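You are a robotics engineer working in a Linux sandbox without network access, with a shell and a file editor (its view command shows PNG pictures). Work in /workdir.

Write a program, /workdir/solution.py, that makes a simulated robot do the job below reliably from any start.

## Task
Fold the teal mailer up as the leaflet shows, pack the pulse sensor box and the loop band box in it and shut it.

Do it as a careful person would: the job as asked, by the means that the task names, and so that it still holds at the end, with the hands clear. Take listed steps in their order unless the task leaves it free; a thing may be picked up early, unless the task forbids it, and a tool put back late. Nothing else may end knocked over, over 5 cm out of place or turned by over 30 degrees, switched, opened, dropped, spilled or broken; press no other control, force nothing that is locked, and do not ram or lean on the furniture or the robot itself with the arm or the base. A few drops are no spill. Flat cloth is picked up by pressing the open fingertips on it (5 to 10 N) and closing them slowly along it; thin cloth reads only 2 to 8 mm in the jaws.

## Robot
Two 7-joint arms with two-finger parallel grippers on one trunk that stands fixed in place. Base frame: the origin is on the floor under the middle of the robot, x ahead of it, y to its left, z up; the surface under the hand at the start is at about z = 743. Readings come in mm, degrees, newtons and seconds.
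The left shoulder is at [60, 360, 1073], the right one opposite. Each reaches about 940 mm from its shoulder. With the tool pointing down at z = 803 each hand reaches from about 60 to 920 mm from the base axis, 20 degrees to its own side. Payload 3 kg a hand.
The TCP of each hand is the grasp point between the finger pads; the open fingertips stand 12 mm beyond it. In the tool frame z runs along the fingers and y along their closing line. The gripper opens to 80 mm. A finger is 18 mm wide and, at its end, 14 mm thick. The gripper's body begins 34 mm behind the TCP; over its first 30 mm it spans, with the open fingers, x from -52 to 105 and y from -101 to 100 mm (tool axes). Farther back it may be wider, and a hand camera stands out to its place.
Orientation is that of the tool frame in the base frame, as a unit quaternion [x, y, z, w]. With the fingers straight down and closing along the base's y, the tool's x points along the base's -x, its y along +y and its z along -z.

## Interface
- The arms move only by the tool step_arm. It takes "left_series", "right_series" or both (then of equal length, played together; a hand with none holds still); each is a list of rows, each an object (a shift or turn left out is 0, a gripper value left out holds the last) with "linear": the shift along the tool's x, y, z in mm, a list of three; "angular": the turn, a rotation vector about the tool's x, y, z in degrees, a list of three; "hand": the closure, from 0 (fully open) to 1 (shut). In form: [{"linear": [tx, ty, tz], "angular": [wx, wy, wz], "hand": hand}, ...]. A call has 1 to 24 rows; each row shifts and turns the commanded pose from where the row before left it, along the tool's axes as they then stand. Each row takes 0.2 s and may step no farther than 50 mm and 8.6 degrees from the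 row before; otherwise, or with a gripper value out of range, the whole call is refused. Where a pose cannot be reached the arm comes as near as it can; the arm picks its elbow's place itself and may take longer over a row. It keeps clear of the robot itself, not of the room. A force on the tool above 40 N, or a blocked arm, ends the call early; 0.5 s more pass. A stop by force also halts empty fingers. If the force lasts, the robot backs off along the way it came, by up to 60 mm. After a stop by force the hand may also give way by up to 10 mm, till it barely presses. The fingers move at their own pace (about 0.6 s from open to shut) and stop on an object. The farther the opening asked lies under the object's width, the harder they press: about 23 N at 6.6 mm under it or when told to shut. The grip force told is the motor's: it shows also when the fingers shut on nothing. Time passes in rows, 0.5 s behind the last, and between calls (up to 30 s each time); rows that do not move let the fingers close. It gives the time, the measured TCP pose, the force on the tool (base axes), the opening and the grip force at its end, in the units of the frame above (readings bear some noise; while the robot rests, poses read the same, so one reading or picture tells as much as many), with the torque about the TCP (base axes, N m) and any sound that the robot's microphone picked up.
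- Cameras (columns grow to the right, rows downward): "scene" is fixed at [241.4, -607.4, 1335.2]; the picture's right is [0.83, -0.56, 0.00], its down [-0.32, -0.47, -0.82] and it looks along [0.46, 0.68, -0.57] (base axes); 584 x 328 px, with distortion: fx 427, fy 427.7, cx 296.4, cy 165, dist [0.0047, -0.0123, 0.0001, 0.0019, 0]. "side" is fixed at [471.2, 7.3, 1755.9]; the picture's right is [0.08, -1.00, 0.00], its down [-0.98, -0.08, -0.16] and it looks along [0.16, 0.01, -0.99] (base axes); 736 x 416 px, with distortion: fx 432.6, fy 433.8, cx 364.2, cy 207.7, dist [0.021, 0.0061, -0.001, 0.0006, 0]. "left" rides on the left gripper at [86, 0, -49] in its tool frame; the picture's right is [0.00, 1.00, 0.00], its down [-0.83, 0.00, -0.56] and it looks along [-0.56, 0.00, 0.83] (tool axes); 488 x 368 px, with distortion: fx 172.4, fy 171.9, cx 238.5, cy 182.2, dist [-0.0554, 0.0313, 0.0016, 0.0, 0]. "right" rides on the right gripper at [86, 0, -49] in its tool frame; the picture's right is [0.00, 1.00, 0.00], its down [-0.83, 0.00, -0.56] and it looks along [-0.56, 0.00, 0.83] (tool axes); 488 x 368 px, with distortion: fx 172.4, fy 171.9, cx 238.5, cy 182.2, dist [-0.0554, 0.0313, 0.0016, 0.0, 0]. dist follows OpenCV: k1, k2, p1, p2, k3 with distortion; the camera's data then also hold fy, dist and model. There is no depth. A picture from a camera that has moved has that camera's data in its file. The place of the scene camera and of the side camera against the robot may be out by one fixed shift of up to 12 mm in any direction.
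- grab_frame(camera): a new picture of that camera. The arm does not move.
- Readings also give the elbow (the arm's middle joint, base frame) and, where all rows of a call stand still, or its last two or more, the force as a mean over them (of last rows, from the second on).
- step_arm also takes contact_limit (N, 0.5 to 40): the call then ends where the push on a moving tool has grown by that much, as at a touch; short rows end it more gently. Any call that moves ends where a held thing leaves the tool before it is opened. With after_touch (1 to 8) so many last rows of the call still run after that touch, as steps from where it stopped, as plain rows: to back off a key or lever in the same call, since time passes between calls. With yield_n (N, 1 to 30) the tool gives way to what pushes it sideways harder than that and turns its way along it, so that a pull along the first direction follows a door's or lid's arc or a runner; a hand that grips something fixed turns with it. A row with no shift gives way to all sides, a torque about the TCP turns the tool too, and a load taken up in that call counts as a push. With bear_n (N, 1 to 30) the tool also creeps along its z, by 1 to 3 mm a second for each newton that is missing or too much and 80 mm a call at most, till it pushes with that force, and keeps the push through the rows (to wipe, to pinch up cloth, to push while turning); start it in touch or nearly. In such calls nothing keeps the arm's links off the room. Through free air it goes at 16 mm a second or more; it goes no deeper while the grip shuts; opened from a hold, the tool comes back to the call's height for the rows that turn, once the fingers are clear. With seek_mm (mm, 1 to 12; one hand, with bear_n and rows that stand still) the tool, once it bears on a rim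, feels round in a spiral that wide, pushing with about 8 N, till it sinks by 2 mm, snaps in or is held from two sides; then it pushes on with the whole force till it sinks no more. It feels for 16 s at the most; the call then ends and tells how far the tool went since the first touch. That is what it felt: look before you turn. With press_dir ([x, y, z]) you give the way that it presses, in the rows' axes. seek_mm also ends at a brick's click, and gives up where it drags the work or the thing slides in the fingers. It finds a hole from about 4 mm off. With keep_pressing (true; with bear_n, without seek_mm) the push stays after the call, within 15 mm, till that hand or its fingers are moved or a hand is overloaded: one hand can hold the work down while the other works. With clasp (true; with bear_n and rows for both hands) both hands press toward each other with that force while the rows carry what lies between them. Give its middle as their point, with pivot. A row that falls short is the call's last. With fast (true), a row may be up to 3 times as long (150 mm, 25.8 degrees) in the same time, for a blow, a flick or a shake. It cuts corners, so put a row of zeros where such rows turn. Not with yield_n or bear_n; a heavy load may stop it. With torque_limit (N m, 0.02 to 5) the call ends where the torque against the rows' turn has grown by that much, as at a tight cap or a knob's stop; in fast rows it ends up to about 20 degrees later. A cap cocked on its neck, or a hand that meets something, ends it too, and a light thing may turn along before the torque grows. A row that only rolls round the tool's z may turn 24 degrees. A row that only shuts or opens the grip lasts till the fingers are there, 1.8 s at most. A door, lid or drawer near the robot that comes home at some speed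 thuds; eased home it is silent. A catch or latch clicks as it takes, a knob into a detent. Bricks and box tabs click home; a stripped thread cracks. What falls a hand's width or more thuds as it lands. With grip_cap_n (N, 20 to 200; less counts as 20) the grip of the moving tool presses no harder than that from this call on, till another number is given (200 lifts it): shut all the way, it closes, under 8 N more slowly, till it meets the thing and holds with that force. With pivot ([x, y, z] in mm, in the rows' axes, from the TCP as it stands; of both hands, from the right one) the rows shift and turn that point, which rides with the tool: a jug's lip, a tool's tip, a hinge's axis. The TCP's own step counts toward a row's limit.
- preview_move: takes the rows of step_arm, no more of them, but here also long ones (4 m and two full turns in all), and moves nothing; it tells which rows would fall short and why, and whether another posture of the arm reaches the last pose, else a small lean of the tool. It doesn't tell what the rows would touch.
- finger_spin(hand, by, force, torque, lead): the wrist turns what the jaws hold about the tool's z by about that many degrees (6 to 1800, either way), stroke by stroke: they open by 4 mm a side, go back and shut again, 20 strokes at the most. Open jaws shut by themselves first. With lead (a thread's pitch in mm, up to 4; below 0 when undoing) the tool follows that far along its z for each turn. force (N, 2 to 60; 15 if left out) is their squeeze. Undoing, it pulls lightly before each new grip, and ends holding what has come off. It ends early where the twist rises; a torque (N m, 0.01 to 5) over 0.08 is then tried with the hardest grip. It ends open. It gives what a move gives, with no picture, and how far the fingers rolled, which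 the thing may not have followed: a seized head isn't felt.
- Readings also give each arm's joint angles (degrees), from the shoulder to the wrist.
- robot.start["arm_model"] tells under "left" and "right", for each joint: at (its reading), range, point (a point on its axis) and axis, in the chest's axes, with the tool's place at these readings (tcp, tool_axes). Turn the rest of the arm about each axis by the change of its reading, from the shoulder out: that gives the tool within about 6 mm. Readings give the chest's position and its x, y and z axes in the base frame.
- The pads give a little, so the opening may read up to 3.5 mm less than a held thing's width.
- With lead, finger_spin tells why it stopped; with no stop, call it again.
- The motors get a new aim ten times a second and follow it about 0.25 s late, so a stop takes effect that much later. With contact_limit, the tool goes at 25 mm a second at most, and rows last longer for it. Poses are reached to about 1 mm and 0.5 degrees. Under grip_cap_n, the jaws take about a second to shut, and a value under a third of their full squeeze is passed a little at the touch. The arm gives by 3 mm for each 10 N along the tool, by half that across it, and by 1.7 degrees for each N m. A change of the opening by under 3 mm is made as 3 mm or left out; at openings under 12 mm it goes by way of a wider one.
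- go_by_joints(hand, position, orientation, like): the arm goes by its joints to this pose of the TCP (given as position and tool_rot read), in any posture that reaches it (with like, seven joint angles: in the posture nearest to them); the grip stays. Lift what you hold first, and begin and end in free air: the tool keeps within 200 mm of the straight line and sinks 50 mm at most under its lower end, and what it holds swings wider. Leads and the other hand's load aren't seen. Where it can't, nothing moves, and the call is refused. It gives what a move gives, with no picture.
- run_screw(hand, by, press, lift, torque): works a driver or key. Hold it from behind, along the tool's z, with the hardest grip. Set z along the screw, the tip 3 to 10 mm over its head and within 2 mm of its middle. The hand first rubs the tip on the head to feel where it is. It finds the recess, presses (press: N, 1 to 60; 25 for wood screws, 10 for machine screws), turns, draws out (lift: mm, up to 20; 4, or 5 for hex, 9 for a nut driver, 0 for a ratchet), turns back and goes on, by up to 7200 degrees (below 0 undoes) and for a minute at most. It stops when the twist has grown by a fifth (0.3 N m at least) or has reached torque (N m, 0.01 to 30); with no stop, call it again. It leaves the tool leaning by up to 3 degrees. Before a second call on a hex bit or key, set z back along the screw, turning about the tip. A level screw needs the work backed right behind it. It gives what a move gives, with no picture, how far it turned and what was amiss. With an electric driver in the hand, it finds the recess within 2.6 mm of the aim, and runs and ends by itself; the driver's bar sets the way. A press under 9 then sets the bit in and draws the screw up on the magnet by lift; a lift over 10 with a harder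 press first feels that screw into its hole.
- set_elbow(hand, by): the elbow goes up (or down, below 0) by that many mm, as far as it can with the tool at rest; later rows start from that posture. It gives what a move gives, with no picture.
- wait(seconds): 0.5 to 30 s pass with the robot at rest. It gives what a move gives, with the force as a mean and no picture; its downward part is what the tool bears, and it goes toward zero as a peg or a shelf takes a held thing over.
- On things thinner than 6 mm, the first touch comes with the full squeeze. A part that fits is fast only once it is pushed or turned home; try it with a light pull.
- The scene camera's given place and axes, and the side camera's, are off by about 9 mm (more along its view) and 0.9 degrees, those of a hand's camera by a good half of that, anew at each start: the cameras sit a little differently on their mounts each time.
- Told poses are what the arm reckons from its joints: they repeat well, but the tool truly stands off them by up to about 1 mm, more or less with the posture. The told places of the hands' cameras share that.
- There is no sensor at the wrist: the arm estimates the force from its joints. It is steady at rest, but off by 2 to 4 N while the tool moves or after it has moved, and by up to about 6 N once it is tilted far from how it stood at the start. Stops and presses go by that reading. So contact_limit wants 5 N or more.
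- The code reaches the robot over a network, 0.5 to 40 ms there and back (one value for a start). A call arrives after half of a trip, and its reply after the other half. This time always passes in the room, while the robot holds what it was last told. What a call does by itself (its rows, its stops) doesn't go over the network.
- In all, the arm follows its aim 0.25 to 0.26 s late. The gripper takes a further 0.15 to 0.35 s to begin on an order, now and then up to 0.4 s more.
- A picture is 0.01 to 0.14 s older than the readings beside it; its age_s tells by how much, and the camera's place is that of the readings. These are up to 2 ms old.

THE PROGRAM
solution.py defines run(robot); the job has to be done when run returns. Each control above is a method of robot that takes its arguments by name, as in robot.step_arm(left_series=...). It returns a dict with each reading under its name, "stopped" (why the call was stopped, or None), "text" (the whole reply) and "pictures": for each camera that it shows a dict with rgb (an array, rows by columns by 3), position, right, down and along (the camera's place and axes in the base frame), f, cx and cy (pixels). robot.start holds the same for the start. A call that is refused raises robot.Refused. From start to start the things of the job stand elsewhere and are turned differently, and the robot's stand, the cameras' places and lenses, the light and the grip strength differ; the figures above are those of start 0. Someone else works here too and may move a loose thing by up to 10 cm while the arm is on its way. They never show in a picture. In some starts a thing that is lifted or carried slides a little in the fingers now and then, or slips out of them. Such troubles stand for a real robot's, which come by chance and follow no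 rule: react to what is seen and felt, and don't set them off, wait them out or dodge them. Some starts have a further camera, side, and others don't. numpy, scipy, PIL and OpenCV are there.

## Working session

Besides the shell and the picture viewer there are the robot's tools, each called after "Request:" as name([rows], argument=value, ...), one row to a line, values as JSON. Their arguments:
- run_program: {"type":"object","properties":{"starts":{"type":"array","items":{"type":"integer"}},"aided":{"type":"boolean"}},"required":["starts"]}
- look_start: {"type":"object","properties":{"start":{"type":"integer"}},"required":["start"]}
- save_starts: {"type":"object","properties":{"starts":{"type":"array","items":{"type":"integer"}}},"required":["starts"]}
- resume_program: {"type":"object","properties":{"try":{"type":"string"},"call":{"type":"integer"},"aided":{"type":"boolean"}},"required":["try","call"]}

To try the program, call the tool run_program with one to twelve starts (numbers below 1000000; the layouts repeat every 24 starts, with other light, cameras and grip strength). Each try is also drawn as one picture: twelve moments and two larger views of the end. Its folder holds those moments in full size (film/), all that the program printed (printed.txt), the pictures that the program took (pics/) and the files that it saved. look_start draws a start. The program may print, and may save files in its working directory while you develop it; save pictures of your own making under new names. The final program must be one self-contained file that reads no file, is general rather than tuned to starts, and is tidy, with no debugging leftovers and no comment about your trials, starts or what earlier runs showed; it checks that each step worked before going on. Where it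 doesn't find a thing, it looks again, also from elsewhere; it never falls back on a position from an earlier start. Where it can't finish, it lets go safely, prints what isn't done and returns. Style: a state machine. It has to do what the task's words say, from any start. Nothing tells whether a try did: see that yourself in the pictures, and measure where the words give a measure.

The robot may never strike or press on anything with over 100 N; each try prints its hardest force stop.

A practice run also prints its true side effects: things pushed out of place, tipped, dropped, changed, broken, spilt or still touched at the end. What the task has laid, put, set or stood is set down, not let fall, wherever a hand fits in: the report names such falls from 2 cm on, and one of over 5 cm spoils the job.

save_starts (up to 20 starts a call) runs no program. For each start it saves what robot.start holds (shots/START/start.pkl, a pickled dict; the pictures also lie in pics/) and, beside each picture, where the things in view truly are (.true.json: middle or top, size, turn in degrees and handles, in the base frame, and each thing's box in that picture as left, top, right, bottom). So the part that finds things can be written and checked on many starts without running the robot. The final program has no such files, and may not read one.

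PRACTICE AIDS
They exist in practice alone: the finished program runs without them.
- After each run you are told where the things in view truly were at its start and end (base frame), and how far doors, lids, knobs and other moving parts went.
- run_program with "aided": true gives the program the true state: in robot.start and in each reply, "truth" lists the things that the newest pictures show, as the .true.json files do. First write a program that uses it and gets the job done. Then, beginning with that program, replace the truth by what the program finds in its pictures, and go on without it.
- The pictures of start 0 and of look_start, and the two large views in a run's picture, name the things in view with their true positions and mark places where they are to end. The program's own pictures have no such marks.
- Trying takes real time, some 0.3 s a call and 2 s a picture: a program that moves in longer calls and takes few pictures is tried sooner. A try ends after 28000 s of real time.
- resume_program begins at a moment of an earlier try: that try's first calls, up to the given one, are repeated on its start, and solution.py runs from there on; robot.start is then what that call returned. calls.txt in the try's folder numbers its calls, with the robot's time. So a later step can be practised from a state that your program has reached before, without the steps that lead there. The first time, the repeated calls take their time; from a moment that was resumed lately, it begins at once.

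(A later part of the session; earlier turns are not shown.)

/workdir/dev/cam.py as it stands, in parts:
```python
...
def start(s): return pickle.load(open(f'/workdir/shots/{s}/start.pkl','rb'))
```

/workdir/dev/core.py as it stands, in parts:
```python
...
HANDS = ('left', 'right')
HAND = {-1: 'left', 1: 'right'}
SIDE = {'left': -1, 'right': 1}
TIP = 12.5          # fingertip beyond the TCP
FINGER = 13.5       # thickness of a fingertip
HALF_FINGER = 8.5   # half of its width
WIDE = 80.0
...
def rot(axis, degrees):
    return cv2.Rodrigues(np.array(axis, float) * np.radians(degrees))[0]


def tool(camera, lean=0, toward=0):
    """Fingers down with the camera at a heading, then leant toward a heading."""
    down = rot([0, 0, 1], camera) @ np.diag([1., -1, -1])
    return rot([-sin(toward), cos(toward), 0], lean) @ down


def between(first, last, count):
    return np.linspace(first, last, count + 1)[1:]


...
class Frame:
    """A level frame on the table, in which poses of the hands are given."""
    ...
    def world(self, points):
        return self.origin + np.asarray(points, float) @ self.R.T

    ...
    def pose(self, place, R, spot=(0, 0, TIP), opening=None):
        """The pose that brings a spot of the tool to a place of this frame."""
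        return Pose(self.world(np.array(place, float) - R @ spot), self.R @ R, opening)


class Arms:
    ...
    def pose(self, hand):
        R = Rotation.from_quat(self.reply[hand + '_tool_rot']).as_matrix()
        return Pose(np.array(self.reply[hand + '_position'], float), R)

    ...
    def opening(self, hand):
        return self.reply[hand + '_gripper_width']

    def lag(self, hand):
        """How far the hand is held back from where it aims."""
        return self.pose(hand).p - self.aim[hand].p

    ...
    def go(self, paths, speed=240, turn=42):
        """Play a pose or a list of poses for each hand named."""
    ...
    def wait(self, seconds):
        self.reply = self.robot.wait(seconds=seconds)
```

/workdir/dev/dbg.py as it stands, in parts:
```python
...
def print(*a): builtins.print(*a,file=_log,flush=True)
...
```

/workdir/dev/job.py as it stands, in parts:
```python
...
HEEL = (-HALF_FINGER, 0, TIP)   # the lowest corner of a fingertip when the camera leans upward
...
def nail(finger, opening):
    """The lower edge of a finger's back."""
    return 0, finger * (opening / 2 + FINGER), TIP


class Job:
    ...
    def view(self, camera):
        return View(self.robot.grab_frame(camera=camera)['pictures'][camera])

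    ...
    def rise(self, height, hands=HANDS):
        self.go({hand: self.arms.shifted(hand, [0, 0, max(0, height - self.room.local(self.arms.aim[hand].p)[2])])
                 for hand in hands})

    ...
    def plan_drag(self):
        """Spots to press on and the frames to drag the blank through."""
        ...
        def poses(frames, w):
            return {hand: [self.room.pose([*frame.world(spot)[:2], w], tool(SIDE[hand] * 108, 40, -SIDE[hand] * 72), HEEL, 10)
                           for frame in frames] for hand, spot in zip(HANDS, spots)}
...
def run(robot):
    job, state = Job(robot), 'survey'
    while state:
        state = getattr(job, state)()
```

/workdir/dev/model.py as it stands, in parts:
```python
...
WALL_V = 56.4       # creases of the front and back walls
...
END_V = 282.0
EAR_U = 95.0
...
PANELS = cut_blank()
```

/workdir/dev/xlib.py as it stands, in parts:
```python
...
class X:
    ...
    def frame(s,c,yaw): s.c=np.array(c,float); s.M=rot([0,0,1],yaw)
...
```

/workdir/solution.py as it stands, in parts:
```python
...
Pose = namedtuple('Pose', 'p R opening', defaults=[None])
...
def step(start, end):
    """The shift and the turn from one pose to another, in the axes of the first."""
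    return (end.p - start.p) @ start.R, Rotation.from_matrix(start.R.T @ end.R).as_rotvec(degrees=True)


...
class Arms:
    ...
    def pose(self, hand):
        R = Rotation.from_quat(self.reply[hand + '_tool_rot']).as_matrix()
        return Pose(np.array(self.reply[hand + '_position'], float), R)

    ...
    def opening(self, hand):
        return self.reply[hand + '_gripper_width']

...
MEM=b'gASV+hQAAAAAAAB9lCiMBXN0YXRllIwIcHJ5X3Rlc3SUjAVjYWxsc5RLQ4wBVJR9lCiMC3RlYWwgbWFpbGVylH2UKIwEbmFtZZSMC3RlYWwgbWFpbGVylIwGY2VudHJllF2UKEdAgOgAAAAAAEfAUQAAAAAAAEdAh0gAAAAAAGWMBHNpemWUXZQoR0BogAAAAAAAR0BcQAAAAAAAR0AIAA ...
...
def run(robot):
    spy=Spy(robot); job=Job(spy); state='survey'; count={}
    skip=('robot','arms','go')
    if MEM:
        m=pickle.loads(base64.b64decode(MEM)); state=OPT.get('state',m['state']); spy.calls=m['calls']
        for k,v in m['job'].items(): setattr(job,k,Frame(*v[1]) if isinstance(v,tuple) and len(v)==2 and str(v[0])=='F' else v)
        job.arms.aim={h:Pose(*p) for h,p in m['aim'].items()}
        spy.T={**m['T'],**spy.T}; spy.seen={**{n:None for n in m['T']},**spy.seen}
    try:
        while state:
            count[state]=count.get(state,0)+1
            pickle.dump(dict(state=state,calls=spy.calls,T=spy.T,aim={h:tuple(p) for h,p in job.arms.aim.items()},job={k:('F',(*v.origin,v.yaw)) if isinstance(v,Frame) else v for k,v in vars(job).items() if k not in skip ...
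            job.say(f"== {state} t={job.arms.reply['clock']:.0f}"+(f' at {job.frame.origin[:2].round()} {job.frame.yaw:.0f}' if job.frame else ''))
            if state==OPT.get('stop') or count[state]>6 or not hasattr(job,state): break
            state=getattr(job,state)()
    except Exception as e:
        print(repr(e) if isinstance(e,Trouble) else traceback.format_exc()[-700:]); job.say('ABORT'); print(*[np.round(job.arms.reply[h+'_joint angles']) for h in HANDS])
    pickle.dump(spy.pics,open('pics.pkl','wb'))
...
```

```bash
cd /workdir
dev/rep model.py <<'E'
def fold(angles):
    """For each panel, the turn and shift that take it from the flat blank to its place."""
    places = {None: (np.eye(3), np.zeros(3))}
    for name, panel in PANELS.items():
        R, t = places[panel.parent]
        turn = rot([panel.outward[1], -panel.outward[0], 0], angles.get(name, 0))
        places[name] = R @ turn, t + R @ (panel.crease - turn @ panel.crease)
    return places

def place_on(name, angles, point):
    """Where a point of the flat blank lies when the creases have these angles."""
    R, t = fold(angles)[name]
    return R @ point + t
E
cat > dev/chk.py <<'E'
for f in ('core','model','eyes','job'): exec(open(f'/workdir/dev/{f}.py').read())
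np.set_printoptions(suppress=True,linewidth=200,precision=1)
PTS={}
for n,p in PANELS.items():
    o=p.outline; g=np.mgrid[o[:,0].min():o[:,0].max():5,o[:,1].min():o[:,1].max():5].reshape(2,-1).T
    g=[q for q in g if cv2.pointPolygonTest(o.astype('f4'),tuple(map(float,q)),0)>0]
    e=[np.linspace(a,b,int(np.linalg.norm(a-b)/2)+2) for a,b in zip(o,np.roll(o,1,0))]
    g=np.vstack(e+g); PTS[n]=np.c_[g,np.full(len(g),1.5)]
def bx(q,lo,hi):
    d=np.maximum(np.array(lo)-q,q-np.array(hi)); return np.linalg.norm(np.maximum(d,0),axis=1)+np.minimum(d.max(1),0)
def sdf(q,o):
    y=abs(q[:,1])-o/2; th=np.interp(q[:,2],[-25,-5,12],[24,14.5,13.5]); f=np.c_[q[:,0],np.where(y>th/2,y-th+13.5,np.minimum(y,6.7)),q[:,2]]
    r=np.c_[np.hypot(q[:,0],q[:,1]),0*y,q[:,2]]
    return dict(finger=bx(f,(-8.7,0,-34),(8.7,13.5,12.3)),body=np.minimum(bx(q,(-18,-97,-105),(18,97,-34)),bx(q,(-21,-102,-105),(21,102,-41))),
      block=bx(q,(-52,-17,-79),(0,17,-44)),cam=np.minimum(bx(q,(76,-14,-84),(107,14,-50)),bx(q,(20,-8,-98),(80,8,-68))),link=bx(r,(-43,-99,-297),(44,99,-105)))
def clear(angles,pose,o=None):
    pl=fold(angles); best={}
    for n in PANELS:
        R,t=pl[n]; q=(PTS[n]@R.T+t-pose.p)@pose.R
        for k,d in sdf(q,pose.opening if o is None else o).items(): best[k,n]=d.min()
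    c=np.array([(95,14,-50),(95,-14,-50),(107,0,-71),*[(a,b,z) for a in(-21,21) for b in(-100,100) for z in(-38,-105)],(-52,0,-44)])
    best['body','table']=(c@pose.R.T+pose.p)[:,2].min()
    return best
def show(tag,angles,pose,lim=10):
    b=clear(angles,pose); print(tag,'; '.join(f'{k[0]}-{k[1]} {d:.0f}' for k,d in sorted(b.items(),key=lambda x:x[1]) if d<lim).replace('right ','r ').replace('left ','l '))
O=Frame(0,0,0)
E
cat > /tmp/t.py <<'E'
exec(open('/workdir/dev/chk.py').read())
A={'front wall':92,'back wall':92,'right front ear':85}
for a,cam,lean,r in ((-35,0,38,41),(-22,0,38,41),(0,0,38,41),(20,-15,38,41),(40,-35,38,41),(60,-55,36,41),(80,-72,34,41),(100,-88,32,41),(120,-90,32,41),(145,-90,32,41),(155,-90,32,41)):
    A['right back ear']=a
    p=place_on('right back ear',A,(95+r,56.4+34,0))
    x=-8.5*np.clip((a+cam)/10,-1,1)
    show(f'{a} {p.round()}',A,O.pose(p,tool(cam,lean,cam),(x,-40,TIP),80))
E
python3 /tmp/t.py
```

```text
-35 [128.  80.  36.] block-r lid wing -5; finger-r back ear -2; body-r lid wing 9
-22 [132.  72.  36.] finger-r back ear -1; block-r lid wing 3
0 [136.  57.  36.] finger-r back ear 1
20 [134.  43.  35.] finger-r back ear 2
40 [127.  30.  35.] finger-front wall -7; finger-r front ear -7; finger-r back ear 2
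60 [117.  20.  34.] finger-front wall -7; body-front wall -2; body-r front ear -1; finger-r back ear 1
80 [104.  15.  34.] body-front wall -2; body-r front ear -1; finger-front wall 1; finger-r back ear 2; finger-r front ear 10
100 [89. 15. 34.] finger-r front ear -5; body-r front ear -0; finger-r back ear 2; body-front wall 10
120 [76. 19. 34.] body-r front ear 0; finger-r back ear 2; finger-r front ear 3
145 [62. 30. 35.] finger-r back ear 2; body-r front ear 7
155 [58. 37. 35.] finger-r back ear 2; cam-front wall 9; block-lid 9
```

```bash
cd /workdir; cat > /tmp/t.py <<'E'
exec(open('/workdir/dev/chk.py').read())
A={'front wall':92,'back wall':92,'right front ear':85}
for a,cam,lean,r in ((-50,0,35,41),(-22,-10,35,41),(0,-25,35,41),(20,-40,35,41),(40,-55,33,41),(60,-70,30,41),(80,-85,30,41),(100,-90,30,41),(120,-90,32,40),(145,-90,34,38),(155,-90,34,38)):
    A['right back ear']=a
    p=place_on('right back ear',A,(95+r,56.4+36,0))
    x=-8.5*np.clip((a+cam)/10,-1,1)
    show(f'{a} {p.round()}',A,O.pose(p,tool(cam,lean,cam),(x,53.5,TIP),80))
A['right back ear']=-25
for a in (-50,-22,0,30,60,90,120,145,155):
    A['right front ear']=a
    p=place_on('right front ear',A,(95+38,-56.4-28,-11))
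    show(f'{a} {p.round()}',A,O.pose(p,tool(-90,5,-90),(0,46.7,TIP),80))
E
python3 /tmp/t.py
```

```text
-50 [120.  87.  39.] finger-r back ear -3; body-r lid wing -1
-22 [132.  72.  38.] finger-r back ear -2; body-r lid wing 7
0 [136.  57.  38.] finger-r back ear -1
20 [134.  43.  37.] finger-r back ear -1
40 [127.  30.  37.] finger-r back ear -0
60 [117.  20.  36.] finger-r back ear 0; block-r lid wing 6
80 [104.  15.  36.] finger-r back ear 0; finger-r front ear 10
100 [89. 15. 36.] finger-r front ear -4; finger-r back ear 2; body-r front ear 3
120 [76. 20. 36.] finger-r back ear 2; body-r front ear 2; finger-r front ear 9
145 [65. 32. 37.] finger-r back ear 3; body-r front ear 8
155 [61. 38. 37.] finger-r back ear 3
-50 [110. -93.  31.] finger-r front ear 2
-22 [126. -81.  30.] finger-r front ear 2
0 [133. -68.  30.] finger-r front ear 4
30 [134. -47.  29.] finger-r front ear 2
60 [125. -29.  29.] finger-r front ear 1
90 [108. -17.  28.] finger-r front ear -2
120 [ 87. -16.  28.] finger-r front ear -3
145 [ 71. -23.  28.] finger-r front ear -2
155 [ 66. -28.  29.] finger-r front ear -1
```

```bash
cd /workdir; dev/rep core.py <<'E'
    def grip(self, hand, opening):
=====
    def fly(self, paths, speed=240):
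        """Go to poses in free air, and count further moves from where the hands truly are."""
        self.go(paths, speed)
        self.aim.update({hand: self.pose(hand) for hand in paths})

    def grip(self, hand, opening):
E
dev/rep dbg.py <<'E'
skip=('robot','arms','go')
=====
skip=('robot','arms','go','fly')
#####
        if abs(g).max()>.7: out.append(h[0]+'lag '+','.join(f'{x:.1f}' for x in g))
        if A.reply[h+'_grip_force']>1.5: out
=====
        if abs(g).max()>.7 and abs(g-LAG.get(h,0)).max()>.8: out.append(h[0]+'lag '+','.join(f'{x:.1f}' for x in g)); LAG[h]=g
        if abs(g).max()<=.7: LAG[h]=0
        if A.reply[h+'_grip_force']>1.5 and A.opening(h)>.2: out
#####
def say(self,tag):
=====
LAG={}; ANG={}
def say(self,tag):
#####
for n in AB if n in T and abs(T[n]['now'])>.9))
=====
for n in AB if n in T and abs(T[n]['now']-(0 if tag[0]=='=' else ANG.get(n,0)))>1.5))
        ANG.update({n:T[n]['now'] for n in AB if n in T and abs(T[n]['now']-ANG.get(n,0))>1.5})
E
dev/rep job.py <<'E'
        self.go = self.arms.go
=====
        self.go, self.fly = self.arms.go, self.arms.fly
#####
        self.go(poses([self.frame], 9), speed=100)
=====
        self.fly(poses([self.frame], 9), speed=100)
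#####
    def holder(self, side, w=-4, u=132, v=0):
        return self.frame.pose([side * u, v, w], tool(90 + 90 * side, 38, 90 - 90 * side), HEEL, 60)

    def hold_flap(self, side, **where):
        hand = HAND[side]
        self.fly({hand: [self.holder(side, w, **where) for w in (30, 8)]})
        self.go({hand: self.holder(side, **where)}, speed=8)

    def stand_by(self, side):
        hand = HAND[side]
        self.rise(110, [hand])
        self.fly({hand: self.frame.pose([side * 230, -40, 150], tool(90 + 110 * side, 25, 90 - 90 * side))})

    def press_crease(self, push):
        """Over-bend a wall and hold it there, so that it springs back to upright."""
        for first, last, seconds in ((135, 155, 8), (155, 163, 22)):
            self.go({'right': [push(a) for a in between(first, last, 2)]}, speed=12)
            self.arms.wait(seconds)
            self.say(f'held {last}')

    def crease_front(self):
        def push(angle):
            return self.frame.pose(place_on('front wall', {'front wall': angle}, (20, -WALL_V - 50, 0)),
                                   tool(0), nail(-1, 0), 0)
        self.fly({'right': [self.frame.pose([20, -118, w], tool(0), nail(-1, 0), 0) for w in (90, 30)]})
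        self.go({'right': [push(a) for a in np.linspace(50, 135, 6)]}, speed=80)
        self.press_crease(push)
        self.go({'right': [push(a) for a in between(160, 80, 4)]}, speed=100)
        self.rise(110, ['right'])
        self.look()
        return 'raise_back'

    def pry(self, hand, place):
        """Lift a flat flap by its edge; place(gap, w) is the pose with the pad at that gap and height."""
        self.fly({hand: [place(7, 100), place(7, 5)]})
        self.go({hand: place(6, -0.8)}, speed=5)
        self.say('down')
        self.go({hand: place(-4.5, -0.8)}, speed=8)
        self.go({hand: place(-4.5, 6)}, speed=5)
        self.say('pried')

    def raise_back(self):
        R = rot([1, 0, 0], -3) @ tool(0, 20, 0)
        spot = HALF_FINGER, -WIDE / 2, TIP

        def carry(angle, r):
            return self.frame.pose(place_on('back wall', {'back wall': angle}, (0, WALL_V + r, 0)), R, spot)
        self.pry('right', lambda gap, w: self.frame.pose([0, END_V + gap, w], R, spot, WIDE))
        for leg, speed in ((((5, 221), (10, 221)), 20), (((20, 220), (30, 219)), 60), (((40, 218), (50, 217), (60, 216)), 90),
                           (((70, 215), (82, 214), (95, 213)), 120)):
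            self.go({'right': [carry(*at) for at in leg]}, speed=speed)
            self.say(f'carry {leg[-1]}')
        self.go({'right': [carry(*at) for at in ((80, 213), (65, 213), (50, 215), (42, 222), (50, 250))]}, speed=150)
        self.rise(40, ['left'])
        self.view('side')
        self.look()
        return 'crease_back'

    def crease_back(self):
        def push(angle, r=50):
            return self.frame.pose(place_on('back wall', {'back wall': angle}, (10, WALL_V + r, 0)),
                                   tool(0, np.interp(angle, (70, 135), (0, 25)), 90), nail(1, 0), 0)
        self.hold_flap(-1, u=192)
        self.fly({'right': [push(45, 255), push(36, 245)]})
        self.go({'right': [push(a, 213) for a in np.linspace(48, 135, 8)]}, speed=150)
        self.say('over')
        self.go({'right': push(135)}, speed=60)
        self.say('slid')
        self.press_crease(push)
        self.go({'right': [push(140), push(135, 213)] + [push(a, 213) for a in between(135, 84, 4)] + [push(84, 260)]}, speed=120)
        self.view('side')
        self.look()
        self.fly({'right': self.frame.pose([230, 0, 240], tool(-30))})
        return 'right_ears'

    def fold_ears(self, side):
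        hand = HAND[side]

        def front(angle, up=0):
            place = place_on(hand + ' front ear', {'front wall': 92, hand + ' front ear': angle},
                             (side * (EAR_U + 37), -WALL_V - 28 - up, -9))
            return self.frame.pose(place, tool(-90, 5, -90), (0, side * (WIDE + FINGER) / 2, TIP), WIDE)

        def back(angle, out=0, up=0):
            camera, lean, r = (np.interp(angle, (-50, 0, 40, 80, 100, 145), values) for values in
                               ((0, -25, -55, -85, -90, -90), (38, 35, 33, 28, 26, 34), (45, 41, 41, 38, 37, 38)))
            place = place_on(hand + ' back ear', {'back wall': 92, hand + ' back ear': angle},
                             (side * (EAR_U + r), WALL_V + 36, 0)) + (side * out, 0, up)
            corner = -HALF_FINGER * np.clip((angle + camera) / 10, -1, 1)
            camera = -90 + side * (camera + 90)
            return self.frame.pose(place, tool(camera, lean, camera), (corner, side * (WIDE / 2 + FINGER), TIP), WIDE)

        self.fly({hand: [front(-55, 70), front(-55)]})
        self.view(hand)
        self.say('front')
        self.go({hand: [front(a) for a in between(-55, 150, 10)]}, speed=50)
        self.arms.wait(15)
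        self.say('held')
        self.go({hand: [front(a) for a in between(150, 90, 3)] + [front(90, 60)]}, speed=100)
        self.say('free')
        self.fly({hand: [back(40, 60, 30), back(-45, 40), back(-45, 6)]})
        self.view(hand)
        self.say('back')
        self.go({hand: [back(a) for a in between(-45, 152, 10)]}, speed=50)
        self.arms.wait(15)
        self.say('held')
        self.go({hand: [back(a) for a in between(152, 90, 3)] + [back(90, 0, 40)]}, speed=100)
        self.view(hand)
        self.say('free')

    def right_ears(self):
        self.fold_ears(1)
        return 'left_ears'

    def left_ears(self):
        self.stand_by(-1)
        self.stand_by(1)
        self.look()
        self.hold_flap(1, u=140)
        self.fold_ears(-1)
        self.stand_by(-1)
        self.stand_by(1)
        self.view('side')
        self.look()
        return 'right_side'
E
dev/mk 030_start0 crease_front
```

```text
resume 030_start0 call 45
```

Request:
resume_program(try="030_start0", call=45, aided=true)

```text
start 0: the program ran to its end; ended at 122 s after 14 calls; force stops 1, the hardest at 40 N; side effects: member box left side is still touched; picture: runs/032_start0/film.png
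truly, at the start (base frame, mm): teal mailer middle [568.0, 10.0, 745.0], turned -70.0 degrees; pulse sensor box middle [747.0, 370.0, 752.0], turned -172.0 degrees; teal mailer inside top [572.0, 12.0, 746.0], turned -70.0 degrees; loop band box middle [621.0, -292.0, 752.0], turned -76.0 degrees; teal mailer right front ear middle [527.0, -131.0, 745.0], turned to -0.0 degrees (shut 90.0, open 0.0); teal mailer right outer wall middle [611.0, -111.0, 745.0], turned to -0.0 degrees (shut 90.0, open 0.0); teal mailer right wall top middle [622.0, -143.0, 745.0], turned to 0.0 degrees (shut 90.0, open 0.0); teal mailer left inner wall middle [502.0, 195.0, 745.0], turned to 0.0 degrees (shut 90.0, open 0.0); teal mailer right inner wall middle [633.0, -174.0, 745.0], turned to 0.0 degrees (shut 90.0, open 0.0); teal mailer front wall middle [486.0, -18.0, 745.0], turned to 0.0 degrees (shut 90.0, open 0.0); teal mailer left wall top middle [514.0, 164.0, 745.0], turned to 0.0 degrees (shut 90.0, open 0.0); teal mailer left outer wall middle [525.0, 132.0, 745.0], turned to -0.0 degrees (shut 90.0, open 0.0); teal mailer left front ear middle [447.0, 95.0, 745.0], turned to -0.0 degrees (shut 90.0, open 0.0); teal mailer right back ear middle [689.0, -74.0, 745.0], turned to 0.0 degrees (shut 90.0, open 0.0); teal mailer left back ear middle [609.0, 152.0, 745.0], turned to 0.0 degrees (shut 90.0, open 0.0); teal mailer back wall middle [650.0, 40.0, 745.0], turned to -0.0 degrees (shut 90.0, open 0.0)
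truly, at the end (base frame, mm): teal mailer middle [536.0, -68.0, 745.0], turned -88.0 degrees; pulse sensor box middle [555.0, 421.0, 752.0], turned 180.0 degrees; teal mailer inside top [540.0, -68.0, 747.0], turned -88.0 degrees; loop band box middle [539.0, -467.0, 752.0], turned 0.0 degrees; teal mailer left wall top middle [531.0, 95.0, 745.0], turned to 0.9 degrees (shut 90.0, open 0.0); teal mailer left outer wall middle [532.0, 61.0, 745.0], turned to -0.0 degrees (shut 90.0, open 0.0); teal mailer left inner wall middle [530.0, 128.0, 746.0], turned to 0.0 degrees (shut 90.0, open 0.0); teal mailer left front ear middle [464.0, 45.0, 775.0], turned to -35.0 degrees (shut 90.0, open 0.0); teal mailer left back ear middle [618.0, 54.0, 746.0], turned to 1.3 degrees (shut 90.0, open 0.0); teal mailer tuck flap middle [790.0, -60.0, 749.0], turned to 0.4 degrees (shut 90.0, open 0.0); teal mailer lid middle [709.0, -63.0, 746.0], turned to 1.5 degrees (shut 90.0, open 0.0); teal mailer left lid wing middle [706.0, 47.0, 747.0], turned to 1.1 degrees (shut 90.0, open 0.0); teal mailer front wall middle [482.0, -70.0, 775.0], turned to 94.4 degrees (shut 90.0, open 0.0); teal mailer right lid wing middle [713.0, -172.0, 746.0], turned to -0.0 degrees (shut 90.0, open 0.0); teal mailer back wall middle [623.0, -65.0, 745.0], turned to -0.0 degrees (shut 90.0, open 0.0); teal mailer right back ear middle [626.0, -185.0, 745.0], turned to 0.0 degrees (shut 90.0, open 0.0)
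truly, parts that move: teal mailer right front ear turns from 90 (shut) to 0 (open) degrees: -0 at the start, -62.8 to -0 on the way, -35 at the end; teal mailer right outer wall turns from 90 (shut) to 0 (open) degrees: -0 at the start, -0 to -0 on the way, 0 at the end; teal mailer right wall top turns from 90 (shut) to 0 (open) degrees: 0 at the start, 0 to 0 on the way, -0 at the end; teal mailer left inner wall turns from 90 (shut) to 0 (open) degrees: 0 at the start, 0 to 0.1 on the way, 0 at the end; teal mailer right inner wall turns from 90 (shut) to 0 (open) degrees: 0 at the start, 0 to 0 on the way, 0 at the end; teal mailer front wall turns from 90 (shut) to 0 (open) degrees: 0 at the start, 0 to 157.7 on the way, 94.4 at the end; teal mailer left wall top turns from 90 (shut) to 0 (open) degrees: 0 at the start, -0.1 to 0.9 on the way, 0.9 at the end; teal mailer left outer wall turns from 90 (shut) to 0 (open) degrees: -0 at the start, -0 to 3.5 on the way, -0 at the end
```

```bash
cd /workdir; dev/log
```

```text
# 032_start0
45 == crease_front t=69 at [536. -68.] -89 llag -0.9,1.2,7.2 | F49
49 held 155 rlag -0.3,0.2,3.7 | moved 0,3,-0 y1 t0 | F148 lf-28 rf-28
51 held 163 llag -0.1,1.9,7.4 rlag -0.5,1.4,3.3 | moved 0,4,-0 y2 t0 | F158 lf-63 rf-63
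53 == raise_back t=109 at [540. -68.] -87 | F94 lf-35 rf-35
55 down rlag 0.6,1.0,1.4 | 
57 pried rlag 2.2,1.6,-1.6 | moved -0,-2,0 y-1 t0 | 
58 carry (10, 221) | moved -0,-3,0 y-1 t0 | B4 L6
  ! 59 stops so far: 1, the hardest at 40 N | stopped in row 8 (left hand): the force on the tool passed its limit at 40 N (the readings are from after the stop); the commanded pose is now the measured one
Trouble('a move ended early: stopped in row 8 (left hand): the force on the tool passed its limit at 40 N (the readings are from after the stop); the commanded pose is now the measured one')
59 ABORT | moved -0,-4,0 y-1 t0 | B-0 L2
[  2.  36.  25. 125.  73.  22.  41.] [ -6.  57.  37.  76. -13.  52. -68.]
```

```bash
cd /workdir; cat > dev/x2.py <<'E'
def arrange(self):
    spots, route = self.plan_drag()
    for lean,w,o in ((40,-3,10),(40,-3,0),(30,-3,0),(30,-3,60),(20,-3,0),(10,-3,0),(0,-3,0),(47,-3,0),(40,0,60)):
        self.look(); y0=self.frame.origin[1]
        def poses(d, w):
            return {hand: self.room.pose([*(self.frame.world(spot)[:2]+[0,d]), w], tool(SIDE[hand] * 108, lean, -SIDE[hand] * 72), HEEL, o) for hand, spot in zip(HANDS, spots)}
        self.go(poses(0, 30)); self.fly(poses(0, 9), speed=100); self.go(poses(0, w), speed=8)
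        out=[]
        for d in (-60,20)*4:
            try: self.go(poses(d-y0,w),speed=80); out.append(int(self.robot.T['teal mailer']['centre'][1]))
            except Trouble as e: out.append(str(e)[31:44]); self.rise(25); self.look(); y0=self.frame.origin[1]; self.fly(poses(0,8)); self.go(poses(0,w),speed=8)
        print('R',lean,w,o,out,self.arms.reply['left_force'],self.arms.lag('left').round(1)); self.rise(25)
Job.arrange=arrange
E
dev/mk x2.py 028_start0 arrange
```

```text
resume 028_start0 call 25
```

Request:
resume_program(try="028_start0", call=25, aided=true)

```text
start 0: the program ran to its end; ended at 254 s after 168 calls; force stops 20, the hardest at 44 N; side effects: none; picture: runs/033_start0/film.png
truly, at the start (base frame, mm): teal mailer middle [568.0, 10.0, 745.0], turned -70.0 degrees; pulse sensor box middle [747.0, 370.0, 752.0], turned -172.0 degrees; teal mailer inside top [572.0, 12.0, 746.0], turned -70.0 degrees; loop band box middle [621.0, -292.0, 752.0], turned -76.0 degrees; teal mailer right front ear middle [527.0, -131.0, 745.0], turned to -0.0 degrees (shut 90.0, open 0.0); teal mailer right outer wall middle [611.0, -111.0, 745.0], turned to -0.0 degrees (shut 90.0, open 0.0); teal mailer right wall top middle [622.0, -143.0, 745.0], turned to 0.0 degrees (shut 90.0, open 0.0); teal mailer left inner wall middle [502.0, 195.0, 745.0], turned to 0.0 degrees (shut 90.0, open 0.0); teal mailer right inner wall middle [633.0, -174.0, 745.0], turned to 0.0 degrees (shut 90.0, open 0.0); teal mailer front wall middle [486.0, -18.0, 745.0], turned to 0.0 degrees (shut 90.0, open 0.0); teal mailer left wall top middle [514.0, 164.0, 745.0], turned to 0.0 degrees (shut 90.0, open 0.0); teal mailer left outer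 wall middle [525.0, 132.0, 745.0], turned to -0.0 degrees (shut 90.0, open 0.0); teal mailer left front ear middle [447.0, 95.0, 745.0], turned to -0.0 degrees (shut 90.0, open 0.0); teal mailer right back ear middle [689.0, -74.0, 745.0], turned to 0.0 degrees (shut 90.0, open 0.0); teal mailer left back ear middle [609.0, 152.0, 745.0], turned to 0.0 degrees (shut 90.0, open 0.0); teal mailer back wall middle [650.0, 40.0, 745.0], turned to -0.0 degrees (shut 90.0, open 0.0)
truly, at the end (base frame, mm): teal mailer middle [626.0, 9.0, 745.0], turned -75.0 degrees; pulse sensor box middle [554.0, 421.0, 752.0], turned 180.0 degrees; teal mailer inside top [630.0, 10.0, 747.0], turned -75.0 degrees; loop band box middle [539.0, -467.0, 752.0], turned 0.0 degrees; teal mailer left inner wall middle [576.0, 198.0, 745.0], turned to 0.1 degrees (shut 90.0, open 0.0); teal mailer right inner wall middle [677.0, -181.0, 745.0], turned to 0.0 degrees (shut 90.0, open 0.0); teal mailer right wall top middle [668.0, -149.0, 745.0], turned to -0.0 degrees (shut 90.0, open 0.0); teal mailer left wall top middle [584.0, 166.0, 745.0], turned to -0.1 degrees (shut 90.0, open 0.0); teal mailer right outer wall middle [660.0, -116.0, 745.0], turned to 0.0 degrees (shut 90.0, open 0.0); teal mailer left outer wall middle [593.0, 133.0, 745.0], turned to 0.0 degrees (shut 90.0, open 0.0); teal mailer right back ear middle [740.0, -85.0, 745.0], turned to 0.0 degrees (shut 90.0, open 0.0); teal mailer right front ear middle [575.0, -129.0, 745.0], turned to 0.0 degrees (shut 90.0, open 0.0); teal mailer left back ear middle [678.0, 147.0, 745.0], turned to 0.1 degrees (shut 90.0, open 0.0); teal mailer left front ear middle [513.0, 102.0, 745.0], turned to 0.1 degrees (shut 90.0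, open 0.0); teal mailer right lid wing middle [822.0, -52.0, 745.0], turned to 0.0 degrees (shut 90.0, open 0.0); teal mailer left lid wing middle [765.0, 159.0, 745.0], turned to 0.0 degrees (shut 90.0, open 0.0)
truly, parts that move: teal mailer right front ear turns from 90 (shut) to 0 (open) degrees: -0 at the start, -0 to -0 on the way, 0 at the end; teal mailer right outer wall turns from 90 (shut) to 0 (open) degrees: -0 at the start, -0 to 0.2 on the way, 0 at the end; teal mailer right wall top turns from 90 (shut) to 0 (open) degrees: 0 at the start, -0.2 to 0 on the way, -0 at the end; teal mailer left inner wall turns from 90 (shut) to 0 (open) degrees: 0 at the start, 0 to 0.1 on the way, 0.1 at the end; teal mailer right inner wall turns from 90 (shut) to 0 (open) degrees: 0 at the start, -0.3 to 0.1 on the way, 0 at the end; teal mailer front wall turns from 90 (shut) to 0 (open) degrees: 0 at the start, 0 to 0 on the way, 0 at the end; teal mailer left wall top turns from 90 (shut) to 0 (open) degrees: 0 at the start, -0.1 to 0.2 on the way, -0.1 at the end; teal mailer left outer wall turns from 90 (shut) to 0 (open) degrees: -0 at the start, -0 to -0 on the way, 0 at the end
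```

```bash
cd /workdir; dev/log '^[RT]'
```

```text
# 033_start0
R 40 -3 10 [-51, 16, 'row 5 (left h', 12, -57, 10, -58, 9] [-0.1, -4.7, 19.2] [ 1.7 -2.8  6.3]
R 40 -3 0 ['row 3 (left h', 15, 'row 3 (left h', 15, 'row 5 (left h', 11, -56, 'row 5 (right '] [-6.4, 1.0, 17.7] [-0.5 -0.2  6.4]
R 30 -3 0 [-53, 'row 5 (right ', -53, 14, 'row 4 (left h', 14, 'row 3 (left h', 14] [-1.3, -7.9, 14.0] [ 1.1 -3.3  6.5]
R 30 -3 60 [-47, 17, 'row 3 (left h', 15, -49, 15, -50, 'row 4 (right '] [-6.4, 1.7, 17.8] [-0.  -0.2  6.4]
R 20 -3 0 [-57, 13, -55, 'row 3 (right ', -56, 14, 'row 3 (left h', 15] [-1.1, -5.3, 12.6] [ 1.1 -3.3  6.3]
R 10 -3 0 ['row 5 (left h', 13, 'row 5 (left h', 14, -57, 12, -59, 11] [-0.2, -6.4, 12.4] [ 1.7 -2.4  6.1]
R 0 -3 0 [-53, 17, 'row 5 (left h', 'row 4 (right ', -56, 16, -56, 15] [-1.0, -5.2, 11.3] [ 0.6 -2.8  6.2]
R 47 -3 0 [11, 'row 3 (right ', 6, 'row 3 (right ', 0, 'row 3 (right ', -6, 'row 3 (right '] [-1.9, -1.2, 15.4] [1.7 0.4 6.3]
R 40 0 60 [-50, 12, -52, 11, -54, 9, -56, 8] [-1.8, -4.6, 12.8] [-0.  -3.6  3.5]
```

```bash
cd /workdir
dev/rep job.py <<'E'
w=-4, u=132
=====
w=-1.5, u=132
#####
tool(SIDE[hand] * 108, 40, -SIDE[hand] * 72), HEEL, 10)
=====
tool(SIDE[hand] * 115, 20, -SIDE[hand] * 65), HEEL, 10)
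#####
    def hold_floor(self):
        def press(w):
            return self.frame.pose([-50, -12, w], tool(-90, 15, 180), nail(1, 0), 0)
        self.rise(100, ['left'])
        self.fly({'left': [press(90), press(8)]})
        self.go({'left': press(-1.5)}, speed=8)

    def pry(self, hand, place):
        """Lift a flat flap by its edge; place(gap, w) is the pose with the pad at that gap and height.

        Returns the gap at which the pad has truly met the edge.
        """
        self.fly({hand: [place(7, 100), place(7, 5)]})
        self.go({hand: place(6, -0.8)}, speed=5)
        self.say('down')
        self.go({hand: place(-4.5, -0.8)}, speed=8)
        self.go({hand: place(-4.5, 6)}, speed=5)
        self.say('pried')
        return -4.5 + self.arms.lag(hand) @ (place(1, 0).p - place(0, 0).p)

    def raise_back(self):
        spot = HALF_FINGER, -WIDE / 2, TIP

        def leant(lean):
            return rot([1, 0, 0], -lean) @ tool(0, 20, 0)

        def carry(angle, r):
            return self.frame.pose(place_on('back wall', {'back wall': angle}, (10, WALL_V + r, -1)),
                                   leant(min(3 + 0.45 * angle, 20)), spot)
        self.hold_floor()
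        gap = self.pry('right', lambda gap, w: self.frame.pose([10, END_V + gap, w], leant(3), spot, WIDE))
        r = END_V - WALL_V + gap - 2.5
        for leg, speed in (((5, 10), 20), ((20, 30), 40), ((40, 50, 60), 80), ((70, 82, 92), 120)):
            self.go({'right': [carry(a, r - max(0, a - 50) / 10) for a in leg]}, speed=speed)
            self.say(f'carry {leg[-1]}')
        self.go({'right': [carry(*at) for at in ((80, 213), (65, 213), (50, 215), (42, 222), (52, 245))]}, speed=150)
        self.rise(100, ['left'])
        self.view('side')
        self.look()
        return 'crease_back'
#####
for w in (30, 8)]})
        self.go({hand: self.holder
=====
for w in (90, 8)]})
        self.go({hand: self.holder
E
dev/mk 032_start0 raise_back
```

```text
resume 032_start0 call 53
```

Request:
resume_program(try="032_start0", call=53, aided=true)

```text
start 0: the program ran to its end; ended at 113 s after 2 calls; force stops 1, the hardest at 48 N; side effects: none; picture: runs/034_start0/film.png
truly, at the start (base frame, mm): teal mailer middle [568.0, 10.0, 745.0], turned -70.0 degrees; pulse sensor box middle [747.0, 370.0, 752.0], turned -172.0 degrees; teal mailer inside top [572.0, 12.0, 746.0], turned -70.0 degrees; loop band box middle [621.0, -292.0, 752.0], turned -76.0 degrees; teal mailer right front ear middle [527.0, -131.0, 745.0], turned to -0.0 degrees (shut 90.0, open 0.0); teal mailer right outer wall middle [611.0, -111.0, 745.0], turned to -0.0 degrees (shut 90.0, open 0.0); teal mailer right wall top middle [622.0, -143.0, 745.0], turned to 0.0 degrees (shut 90.0, open 0.0); teal mailer left inner wall middle [502.0, 195.0, 745.0], turned to 0.0 degrees (shut 90.0, open 0.0); teal mailer right inner wall middle [633.0, -174.0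, 745.0], turned to 0.0 degrees (shut 90.0, open 0.0); teal mailer front wall middle [486.0, -18.0, 745.0], turned to 0.0 degrees (shut 90.0, open 0.0); teal mailer left wall top middle [514.0, 164.0, 745.0], turned to 0.0 degrees (shut 90.0, open 0.0); teal mailer left outer wall middle [525.0, 132.0, 745.0], turned to -0.0 degrees (shut 90.0, open 0.0); teal mailer left front ear middle [447.0, 95.0, 745.0], turned to -0.0 degrees (shut 90.0, open 0.0); teal mailer right back ear middle [689.0, -74.0, 745.0], turned to 0.0 degrees (shut 90.0, open 0.0); teal mailer left back ear middle [609.0, 152.0, 745.0], turned to 0.0 degrees (shut 90.0, open 0.0); teal mailer back wall middle [650.0, 40.0, 745.0], turned to -0.0 degrees (shut 90.0, open 0.0)
truly, at the end (base frame, mm): teal mailer middle [539.0, -68.0, 745.0], turned -87.0 degrees; pulse sensor box middle [555.0, 421.0, 752.0], turned 180.0 degrees; teal mailer inside top [543.0, -68.0, 747.0], turned -87.0 degrees; loop band box middle [539.0, -467.0, 752.0], turned 0.0 degrees; teal mailer front wall middle [485.0, -70.0, 775.0], turned to 94.4 degrees (shut 90.0, open 0.0); teal mailer right front ear middle [475.0, -186.0, 775.0], turned to -35.0 degrees (shut 90.0, open 0.0); teal mailer left front ear middle [465.0, 44.0, 775.0], turned to -35.0 degrees (shut 90.0, open 0.0); teal mailer left outer wall middle [533.0, 61.0, 745.0], turned to -0.0 degrees (shut 90.0, open 0.0); teal mailer left back ear middle [619.0, 56.0, 746.0], turned to 1.4 degrees (shut 90.0, open 0.0); teal mailer back wall middle [626.0, -64.0, 745.0], turned to -0.0 degrees (shut 90.0, open 0.0); teal mailer left wall top middle [532.0, 95.0, 745.0], turned to 0.8 degrees (shut 90.0, open 0.0); teal mailer right outer wall middle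 [545.0, -197.0, 745.0], turned to 0.0 degrees (shut 90.0, open 0.0); teal mailer left inner wall middle [530.0, 128.0, 746.0], turned to 0.0 degrees (shut 90.0, open 0.0); teal mailer right wall top middle [546.0, -230.0, 745.0], turned to -0.0 degrees (shut 90.0, open 0.0); teal mailer left lid wing middle [707.0, 49.0, 746.0], turned to 1.4 degrees (shut 90.0, open 0.0); teal mailer lid middle [711.0, -60.0, 745.0], turned to 0.0 degrees (shut 90.0, open 0.0)
truly, parts that move: teal mailer right front ear turns from 90 (shut) to 0 (open) degrees: -0 at the start, -62.8 to -0 on the way, -35 at the end; teal mailer right outer wall turns from 90 (shut) to 0 (open) degrees: -0 at the start, -0 to -0 on the way, 0 at the end; teal mailer right wall top turns from 90 (shut) to 0 (open) degrees: 0 at the start, 0 to 0 on the way, -0 at the end; teal mailer left inner wall turns from 90 (shut) to 0 (open) degrees: 0 at the start, 0 to 0 on the way, 0 at the end; teal mailer right inner wall turns from 90 (shut) to 0 (open) degrees: 0 at the start, 0 to 0 on the way, 0 at the end; teal mailer front wall turns from 90 (shut) to 0 (open) degrees: 0 at the start, 0 to 157.7 on the way, 94.4 at the end; teal mailer left wall top turns from 90 (shut) to 0 (open) degrees: 0 at the start, 0 to 0.8 on the way, 0.8 at the end; teal mailer left outer wall turns from 90 (shut) to 0 (open) degrees: -0 at the start, -0 to -0 on the way, -0 at the end
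```

```bash
cd /workdir; dev/log; head -3 runs/032_start0/calls.txt
```

```text
# 034_start0
53 == raise_back t=109 at [540. -68.] -87 llag 0.0,2.0,7.2 | F94 lf-35 rf-35
  ! 55 stops so far: 1, the hardest at 48 N | stopped in row 12 (left hand): the force on the tool passed its limit at 48 N (the readings are from after the stop) (hand on the other arm); the commanded pose 
Trouble('a move ended early: stopped in row 12 (left hand): the force on the tool passed its limit at 48 N (the readings are from after the stop) (hand on the other arm); the commanded pose is now the measured one')
55 ABORT | 
[ 16.  28.  20. 122.  16.  24.  31.] [ -7.  13.  37. 145. -20.  22. -38.]
1 1.9 s step_arm
2 2.0 s grab_frame
3 2.0 s grab_frame
```

```bash
cd /workdir
cat > dev/dry.py <<'E'
import os,sys,pickle,base64,builtins
C={}; exec(open('/workdir/dev/chk.py').read(),C); sdf=C['sdf']
os.makedirs('/tmp/dry',exist_ok=True); os.chdir('/tmp/dry')
exec(open('/workdir/solution.py').read())
st=pickle.load(open('/workdir/shots/0/start.pkl','rb')); m=pickle.loads(base64.b64decode(MEM))
g=np.mgrid[-60:115:7,-105:106:7,-300:16:7].reshape(3,-1).T*1.; d=np.min(list(sdf(g,60).values()),0); HP=g[(d<=0)&(d>-7)]
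def fk(M,q):
    R=np.eye(3); t=np.zeros(3); ax=[]; pt=[]
    for a,p,dq in zip(M['axis'],M['point'],q-np.array(M['at'])):
        ax.append(R@a); pt.append(R@p+t); r=rot(a,dq); t=t+R@(p-r@np.array(p)); R=R@r
    p=R@M['tcp']+t; return p+[0,0,1073],R@np.array(M['tool_axes']).T,np.vstack([np.cross(ax,p-np.array(pt)).T/200,np.array(ax).T])
def ik(M,q,p,R):
    lo,hi=np.array(M['range']).T
    for i in range(40):
        P,Q,J=fk(M,q); e=np.r_[(p-P)/200,Rotation.from_matrix(R@Q.T).as_rotvec()]
        if i and np.linalg.norm(e)<.002: break
        W=np.ones(7)
        for _ in range(2):
            Ji=(J*W).T@np.linalg.inv((J*W)@(J*W).T+1e-3*np.eye(6)); dq=np.degrees(Ji@e)
            W=W*~(((q>=hi)&(dq>0))|((q<=lo)&(dq<0)))
        if i==0: dq+=(np.eye(7)-np.linalg.pinv(J)@J)@(.1*(np.array(M['at'])-q)*[1,0,1,0,.3,0,0])
        q=np.clip(q+dq*min(1,15/abs(dq).max()),lo,hi)
    return q,np.linalg.norm(e)*200
class Fake:
    Refused=ValueError
    def __init__(s):
        s.P={h:list(m['aim'][h][:2]) for h in HANDS}; s.o={h:80 for h in HANDS}; s.q={h:np.array(st['arm_model'][h]['at']) for h in HANDS}; s.t=0; s.start=s.reply()
        for h in HANDS:
            P,Q,_=fk(st['arm_model'][h],s.q[h]); a,b=step(Pose(P,Q),Pose(*s.P[h]))
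            if b[2]*SIDE[h]>110: b=b*(1-360/np.linalg.norm(b))
            for k in np.linspace(0,1,20): s.q[h],e=ik(st['arm_model'][h],s.q[h],P+Q@a*k,Q@rot(b,k))
    def reply(s):
        r=dict(text='',stopped=None,clock=s.t,pictures=st['pictures'],arm_model=st['arm_model'])
        for h in HANDS: r.update({h+'_position':s.P[h][0],h+'_tool_rot':Rotation.from_matrix(s.P[h][1]).as_quat(),h+'_gripper_width':s.o[h],h+'_grip_force':0,h+'_force':[0,0,0],h+'_joint angles':s.q[h]})
        return r
    def grab_frame(s,camera): return s.reply()
    def wait(s,seconds): s.t+=seconds; return s.reply()
    def step_arm(s,**k):
        S={h:k[h+'_series'] for h in HANDS if h+'_series' in k}; n=len(next(iter(S.values()))); s.t+=n*.2+.5; near=99; bad=None
        for i in range(n):
            for h in S:
                r=S[h][i]; assert np.linalg.norm(r['linear'])<=50 and np.linalg.norm(r['angular'])<=8.6
                s.P[h]=[s.P[h][0]+s.P[h][1]@r['linear'],s.P[h][1]@rot(r['angular'],1)]; s.o[h]=80*(1-r.get('hand',1-s.o[h]/80))
                s.q[h],e=ik(st['arm_model'][h],s.q[h],*s.P[h])
                if e>2 and (not bad or e>bad[0]): bad=(round(e),h,i,s.q[h].round())
            (p,R),(P,Q)=s.P['left'],s.P['right']; near=min(near,min(d.min() for d in sdf((HP@R.T+p-P)@Q,s.o['right']).values()))
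        f=[f'{x.name}:{x.line[:60]}' for x in traceback.extract_stack()] ; fr=sys._getframe()
        while fr and not isinstance(fr.f_locals.get('self'),Job): fr=fr.f_back
        if near<22 or bad: builtins.print(fr.f_code.co_name,SRC[fr.f_lineno-1].strip()[:70],f'| near {near:.0f}'*int(near<22),bad or '')
        return s.reply()
SRC=open('/workdir/solution.py').read().split('\n')
run(Fake()); L=open('log.txt').read(); builtins.print(L[L.find('Traceback'):] if 'Traceback' in L or 'Error' in L else '\n'.join(l[:90] for l in L.split('\n') if '==' in l or 'Trouble' in l)[-120:])
E
dev/rep job.py <<'E'
        self.hold_floor()
=====
        self.fly({'right': self.frame.pose([100, 240, 110], leant(3), spot, WIDE)})
        self.hold_floor()
E
dev/mk 032_start0 raise_back; python3 dev/dry.py
```

```text
resume 032_start0 call 53
fold_ears self.fly({hand: [back(40, 60, 30), back(-45, 40), back(-45, 6)]})  (31, 'left', 12, array([ -10.,   65.,   32.,   72., -164.,  -33.,   86.]))
fold_ears self.go({hand: [back(a) for a in between(-45, 152, 10)]}, speed=50)  (19, 'left', 0, array([  -6.,   65.,   30.,   70., -164.,  -33.,   94.]))
 left_ears t=129 at [540. -68.] -87 | F94? lf-35? rf-35?
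115 == right_side t=194 at [540. -68.] -87 | F94? lf-35? rf-35?/workdir/dev/dry.py:22: RuntimeWarning: divide by zero encountered in scalar divide
  q=np.clip(q+dq*min(1,15/abs(dq).max()),lo,hi)
```

Request:
resume_program(try="032_start0", call=53, aided=true)

```text
start 0: the program ran to its end; ended at 315 s after 62 calls; force stops 0; side effects: none; picture: runs/035_start0/film.png
truly, at the start (base frame, mm): teal mailer middle [568.0, 10.0, 745.0], turned -70.0 degrees; pulse sensor box middle [747.0, 370.0, 752.0], turned -172.0 degrees; teal mailer inside top [572.0, 12.0, 746.0], turned -70.0 degrees; loop band box middle [621.0, -292.0, 752.0], turned -76.0 degrees; teal mailer right front ear middle [527.0, -131.0, 745.0], turned to -0.0 degrees (shut 90.0, open 0.0); teal mailer right outer wall middle [611.0, -111.0, 745.0], turned to -0.0 degrees (shut 90.0, open 0.0); teal mailer right wall top middle [622.0, -143.0, 745.0], turned to 0.0 degrees (shut 90.0, open 0.0); teal mailer left inner wall middle [502.0, 195.0, 745.0], turned to 0.0 degrees (shut 90.0, open 0.0); teal mailer right inner wall middle [633.0, -174.0, 745.0], turned to 0.0 degrees (shut 90.0, open 0.0); teal mailer front wall middle [486.0, -18.0, 745.0], turned to 0.0 degrees (shut 90.0, open 0.0); teal mailer left wall top middle [514.0, 164.0, 745.0], turned to 0.0 degrees (shut 90.0, open 0.0); teal mailer left outer wall middle [525.0, 132.0, 745.0], turned to -0.0 degrees (shut 90.0, open 0.0); teal mailer left front ear middle [447.0, 95.0, 745.0], turned to -0.0 degrees (shut 90.0, open 0.0); teal mailer right back ear middle [689.0, -74.0, 745.0], turned to 0.0 degrees (shut 90.0, open 0.0); teal mailer left back ear middle [609.0, 152.0, 745.0], turned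 to 0.0 degrees (shut 90.0, open 0.0); teal mailer back wall middle [650.0, 40.0, 745.0], turned to -0.0 degrees (shut 90.0, open 0.0)
truly, at the end (base frame, mm): teal mailer middle [592.0, -43.0, 745.0], turned -93.0 degrees; pulse sensor box middle [555.0, 421.0, 752.0], turned 180.0 degrees; teal mailer inside top [596.0, -43.0, 747.0], turned -93.0 degrees; loop band box middle [539.0, -467.0, 752.0], turned 0.0 degrees; teal mailer right inner wall middle [583.0, -239.0, 746.0], turned to 1.2 degrees (shut 90.0, open 0.0); teal mailer right front ear middle [527.0, -160.0, 774.0], turned to 0.3 degrees (shut 90.0, open 0.0); teal mailer right wall top middle [584.0, -205.0, 745.0], turned to 1.1 degrees (shut 90.0, open 0.0); teal mailer left front ear middle [539.0, 80.0, 774.0], turned to 1.1 degrees (shut 90.0, open 0.0); teal mailer right outer wall middle [586.0, -172.0, 745.0], turned to -0.0 degrees (shut 90.0, open 0.0); teal mailer left inner wall middle [601.0, 153.0, 746.0], turned to 0.3 degrees (shut 90.0, open 0.0); teal mailer left wall top middle [600.0, 120.0, 745.0], turned to 1.2 degrees (shut 90.0, open 0.0); teal mailer left outer wall middle [598.0, 86.0, 745.0], turned to 0.0 degrees (shut 90.0, open 0.0); teal mailer right back ear middle [672.0, -167.0, 745.0], turned to 0.8 degrees (shut 90.0, open 0.0); teal mailer front wall middle [533.0, -40.0, 775.0], turned to 84.7 degrees (shut 90.0, open 0.0); teal mailer left back ear middle [683.0, 73.0, 746.0], turned to 1.2 degrees (shut 90.0, open 0.0); teal mailer right lid wing middle [760.0, -160.0, 745.0], turned to 0.7 degrees (shut 90.0, open 0.0)
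truly, parts that move: teal mailer right front ear turns from 90 (shut) to 0 (open) degrees: -0 at the start, -35 to 31 on the way, 0.3 at the end; teal mailer right outer wall turns from 90 (shut) to 0 (open) degrees: -0 at the start, -1.9 to -0 on the way, -0 at the end; teal mailer right wall top turns from 90 (shut) to 0 (open) degrees: 0 at the start, 0 to 1.5 on the way, 1.1 at the end; teal mailer left inner wall turns from 90 (shut) to 0 (open) degrees: 0 at the start, 0 to 0.3 on the way, 0.3 at the end; teal mailer right inner wall turns from 90 (shut) to 0 (open) degrees: 0 at the start, 0 to 1.3 on the way, 1.2 at the end; teal mailer front wall turns from 90 (shut) to 0 (open) degrees: 0 at the start, 0 to 97.1 on the way, 84.7 at the end; teal mailer left wall top turns from 90 (shut) to 0 (open) degrees: 0 at the start, -0.1 to 1.3 on the way, 1.2 at the end; teal mailer left outer wall turns from 90 (shut) to 0 (open) degrees: -0 at the start, -0 to 0.4 on the way, 0 at the end
```

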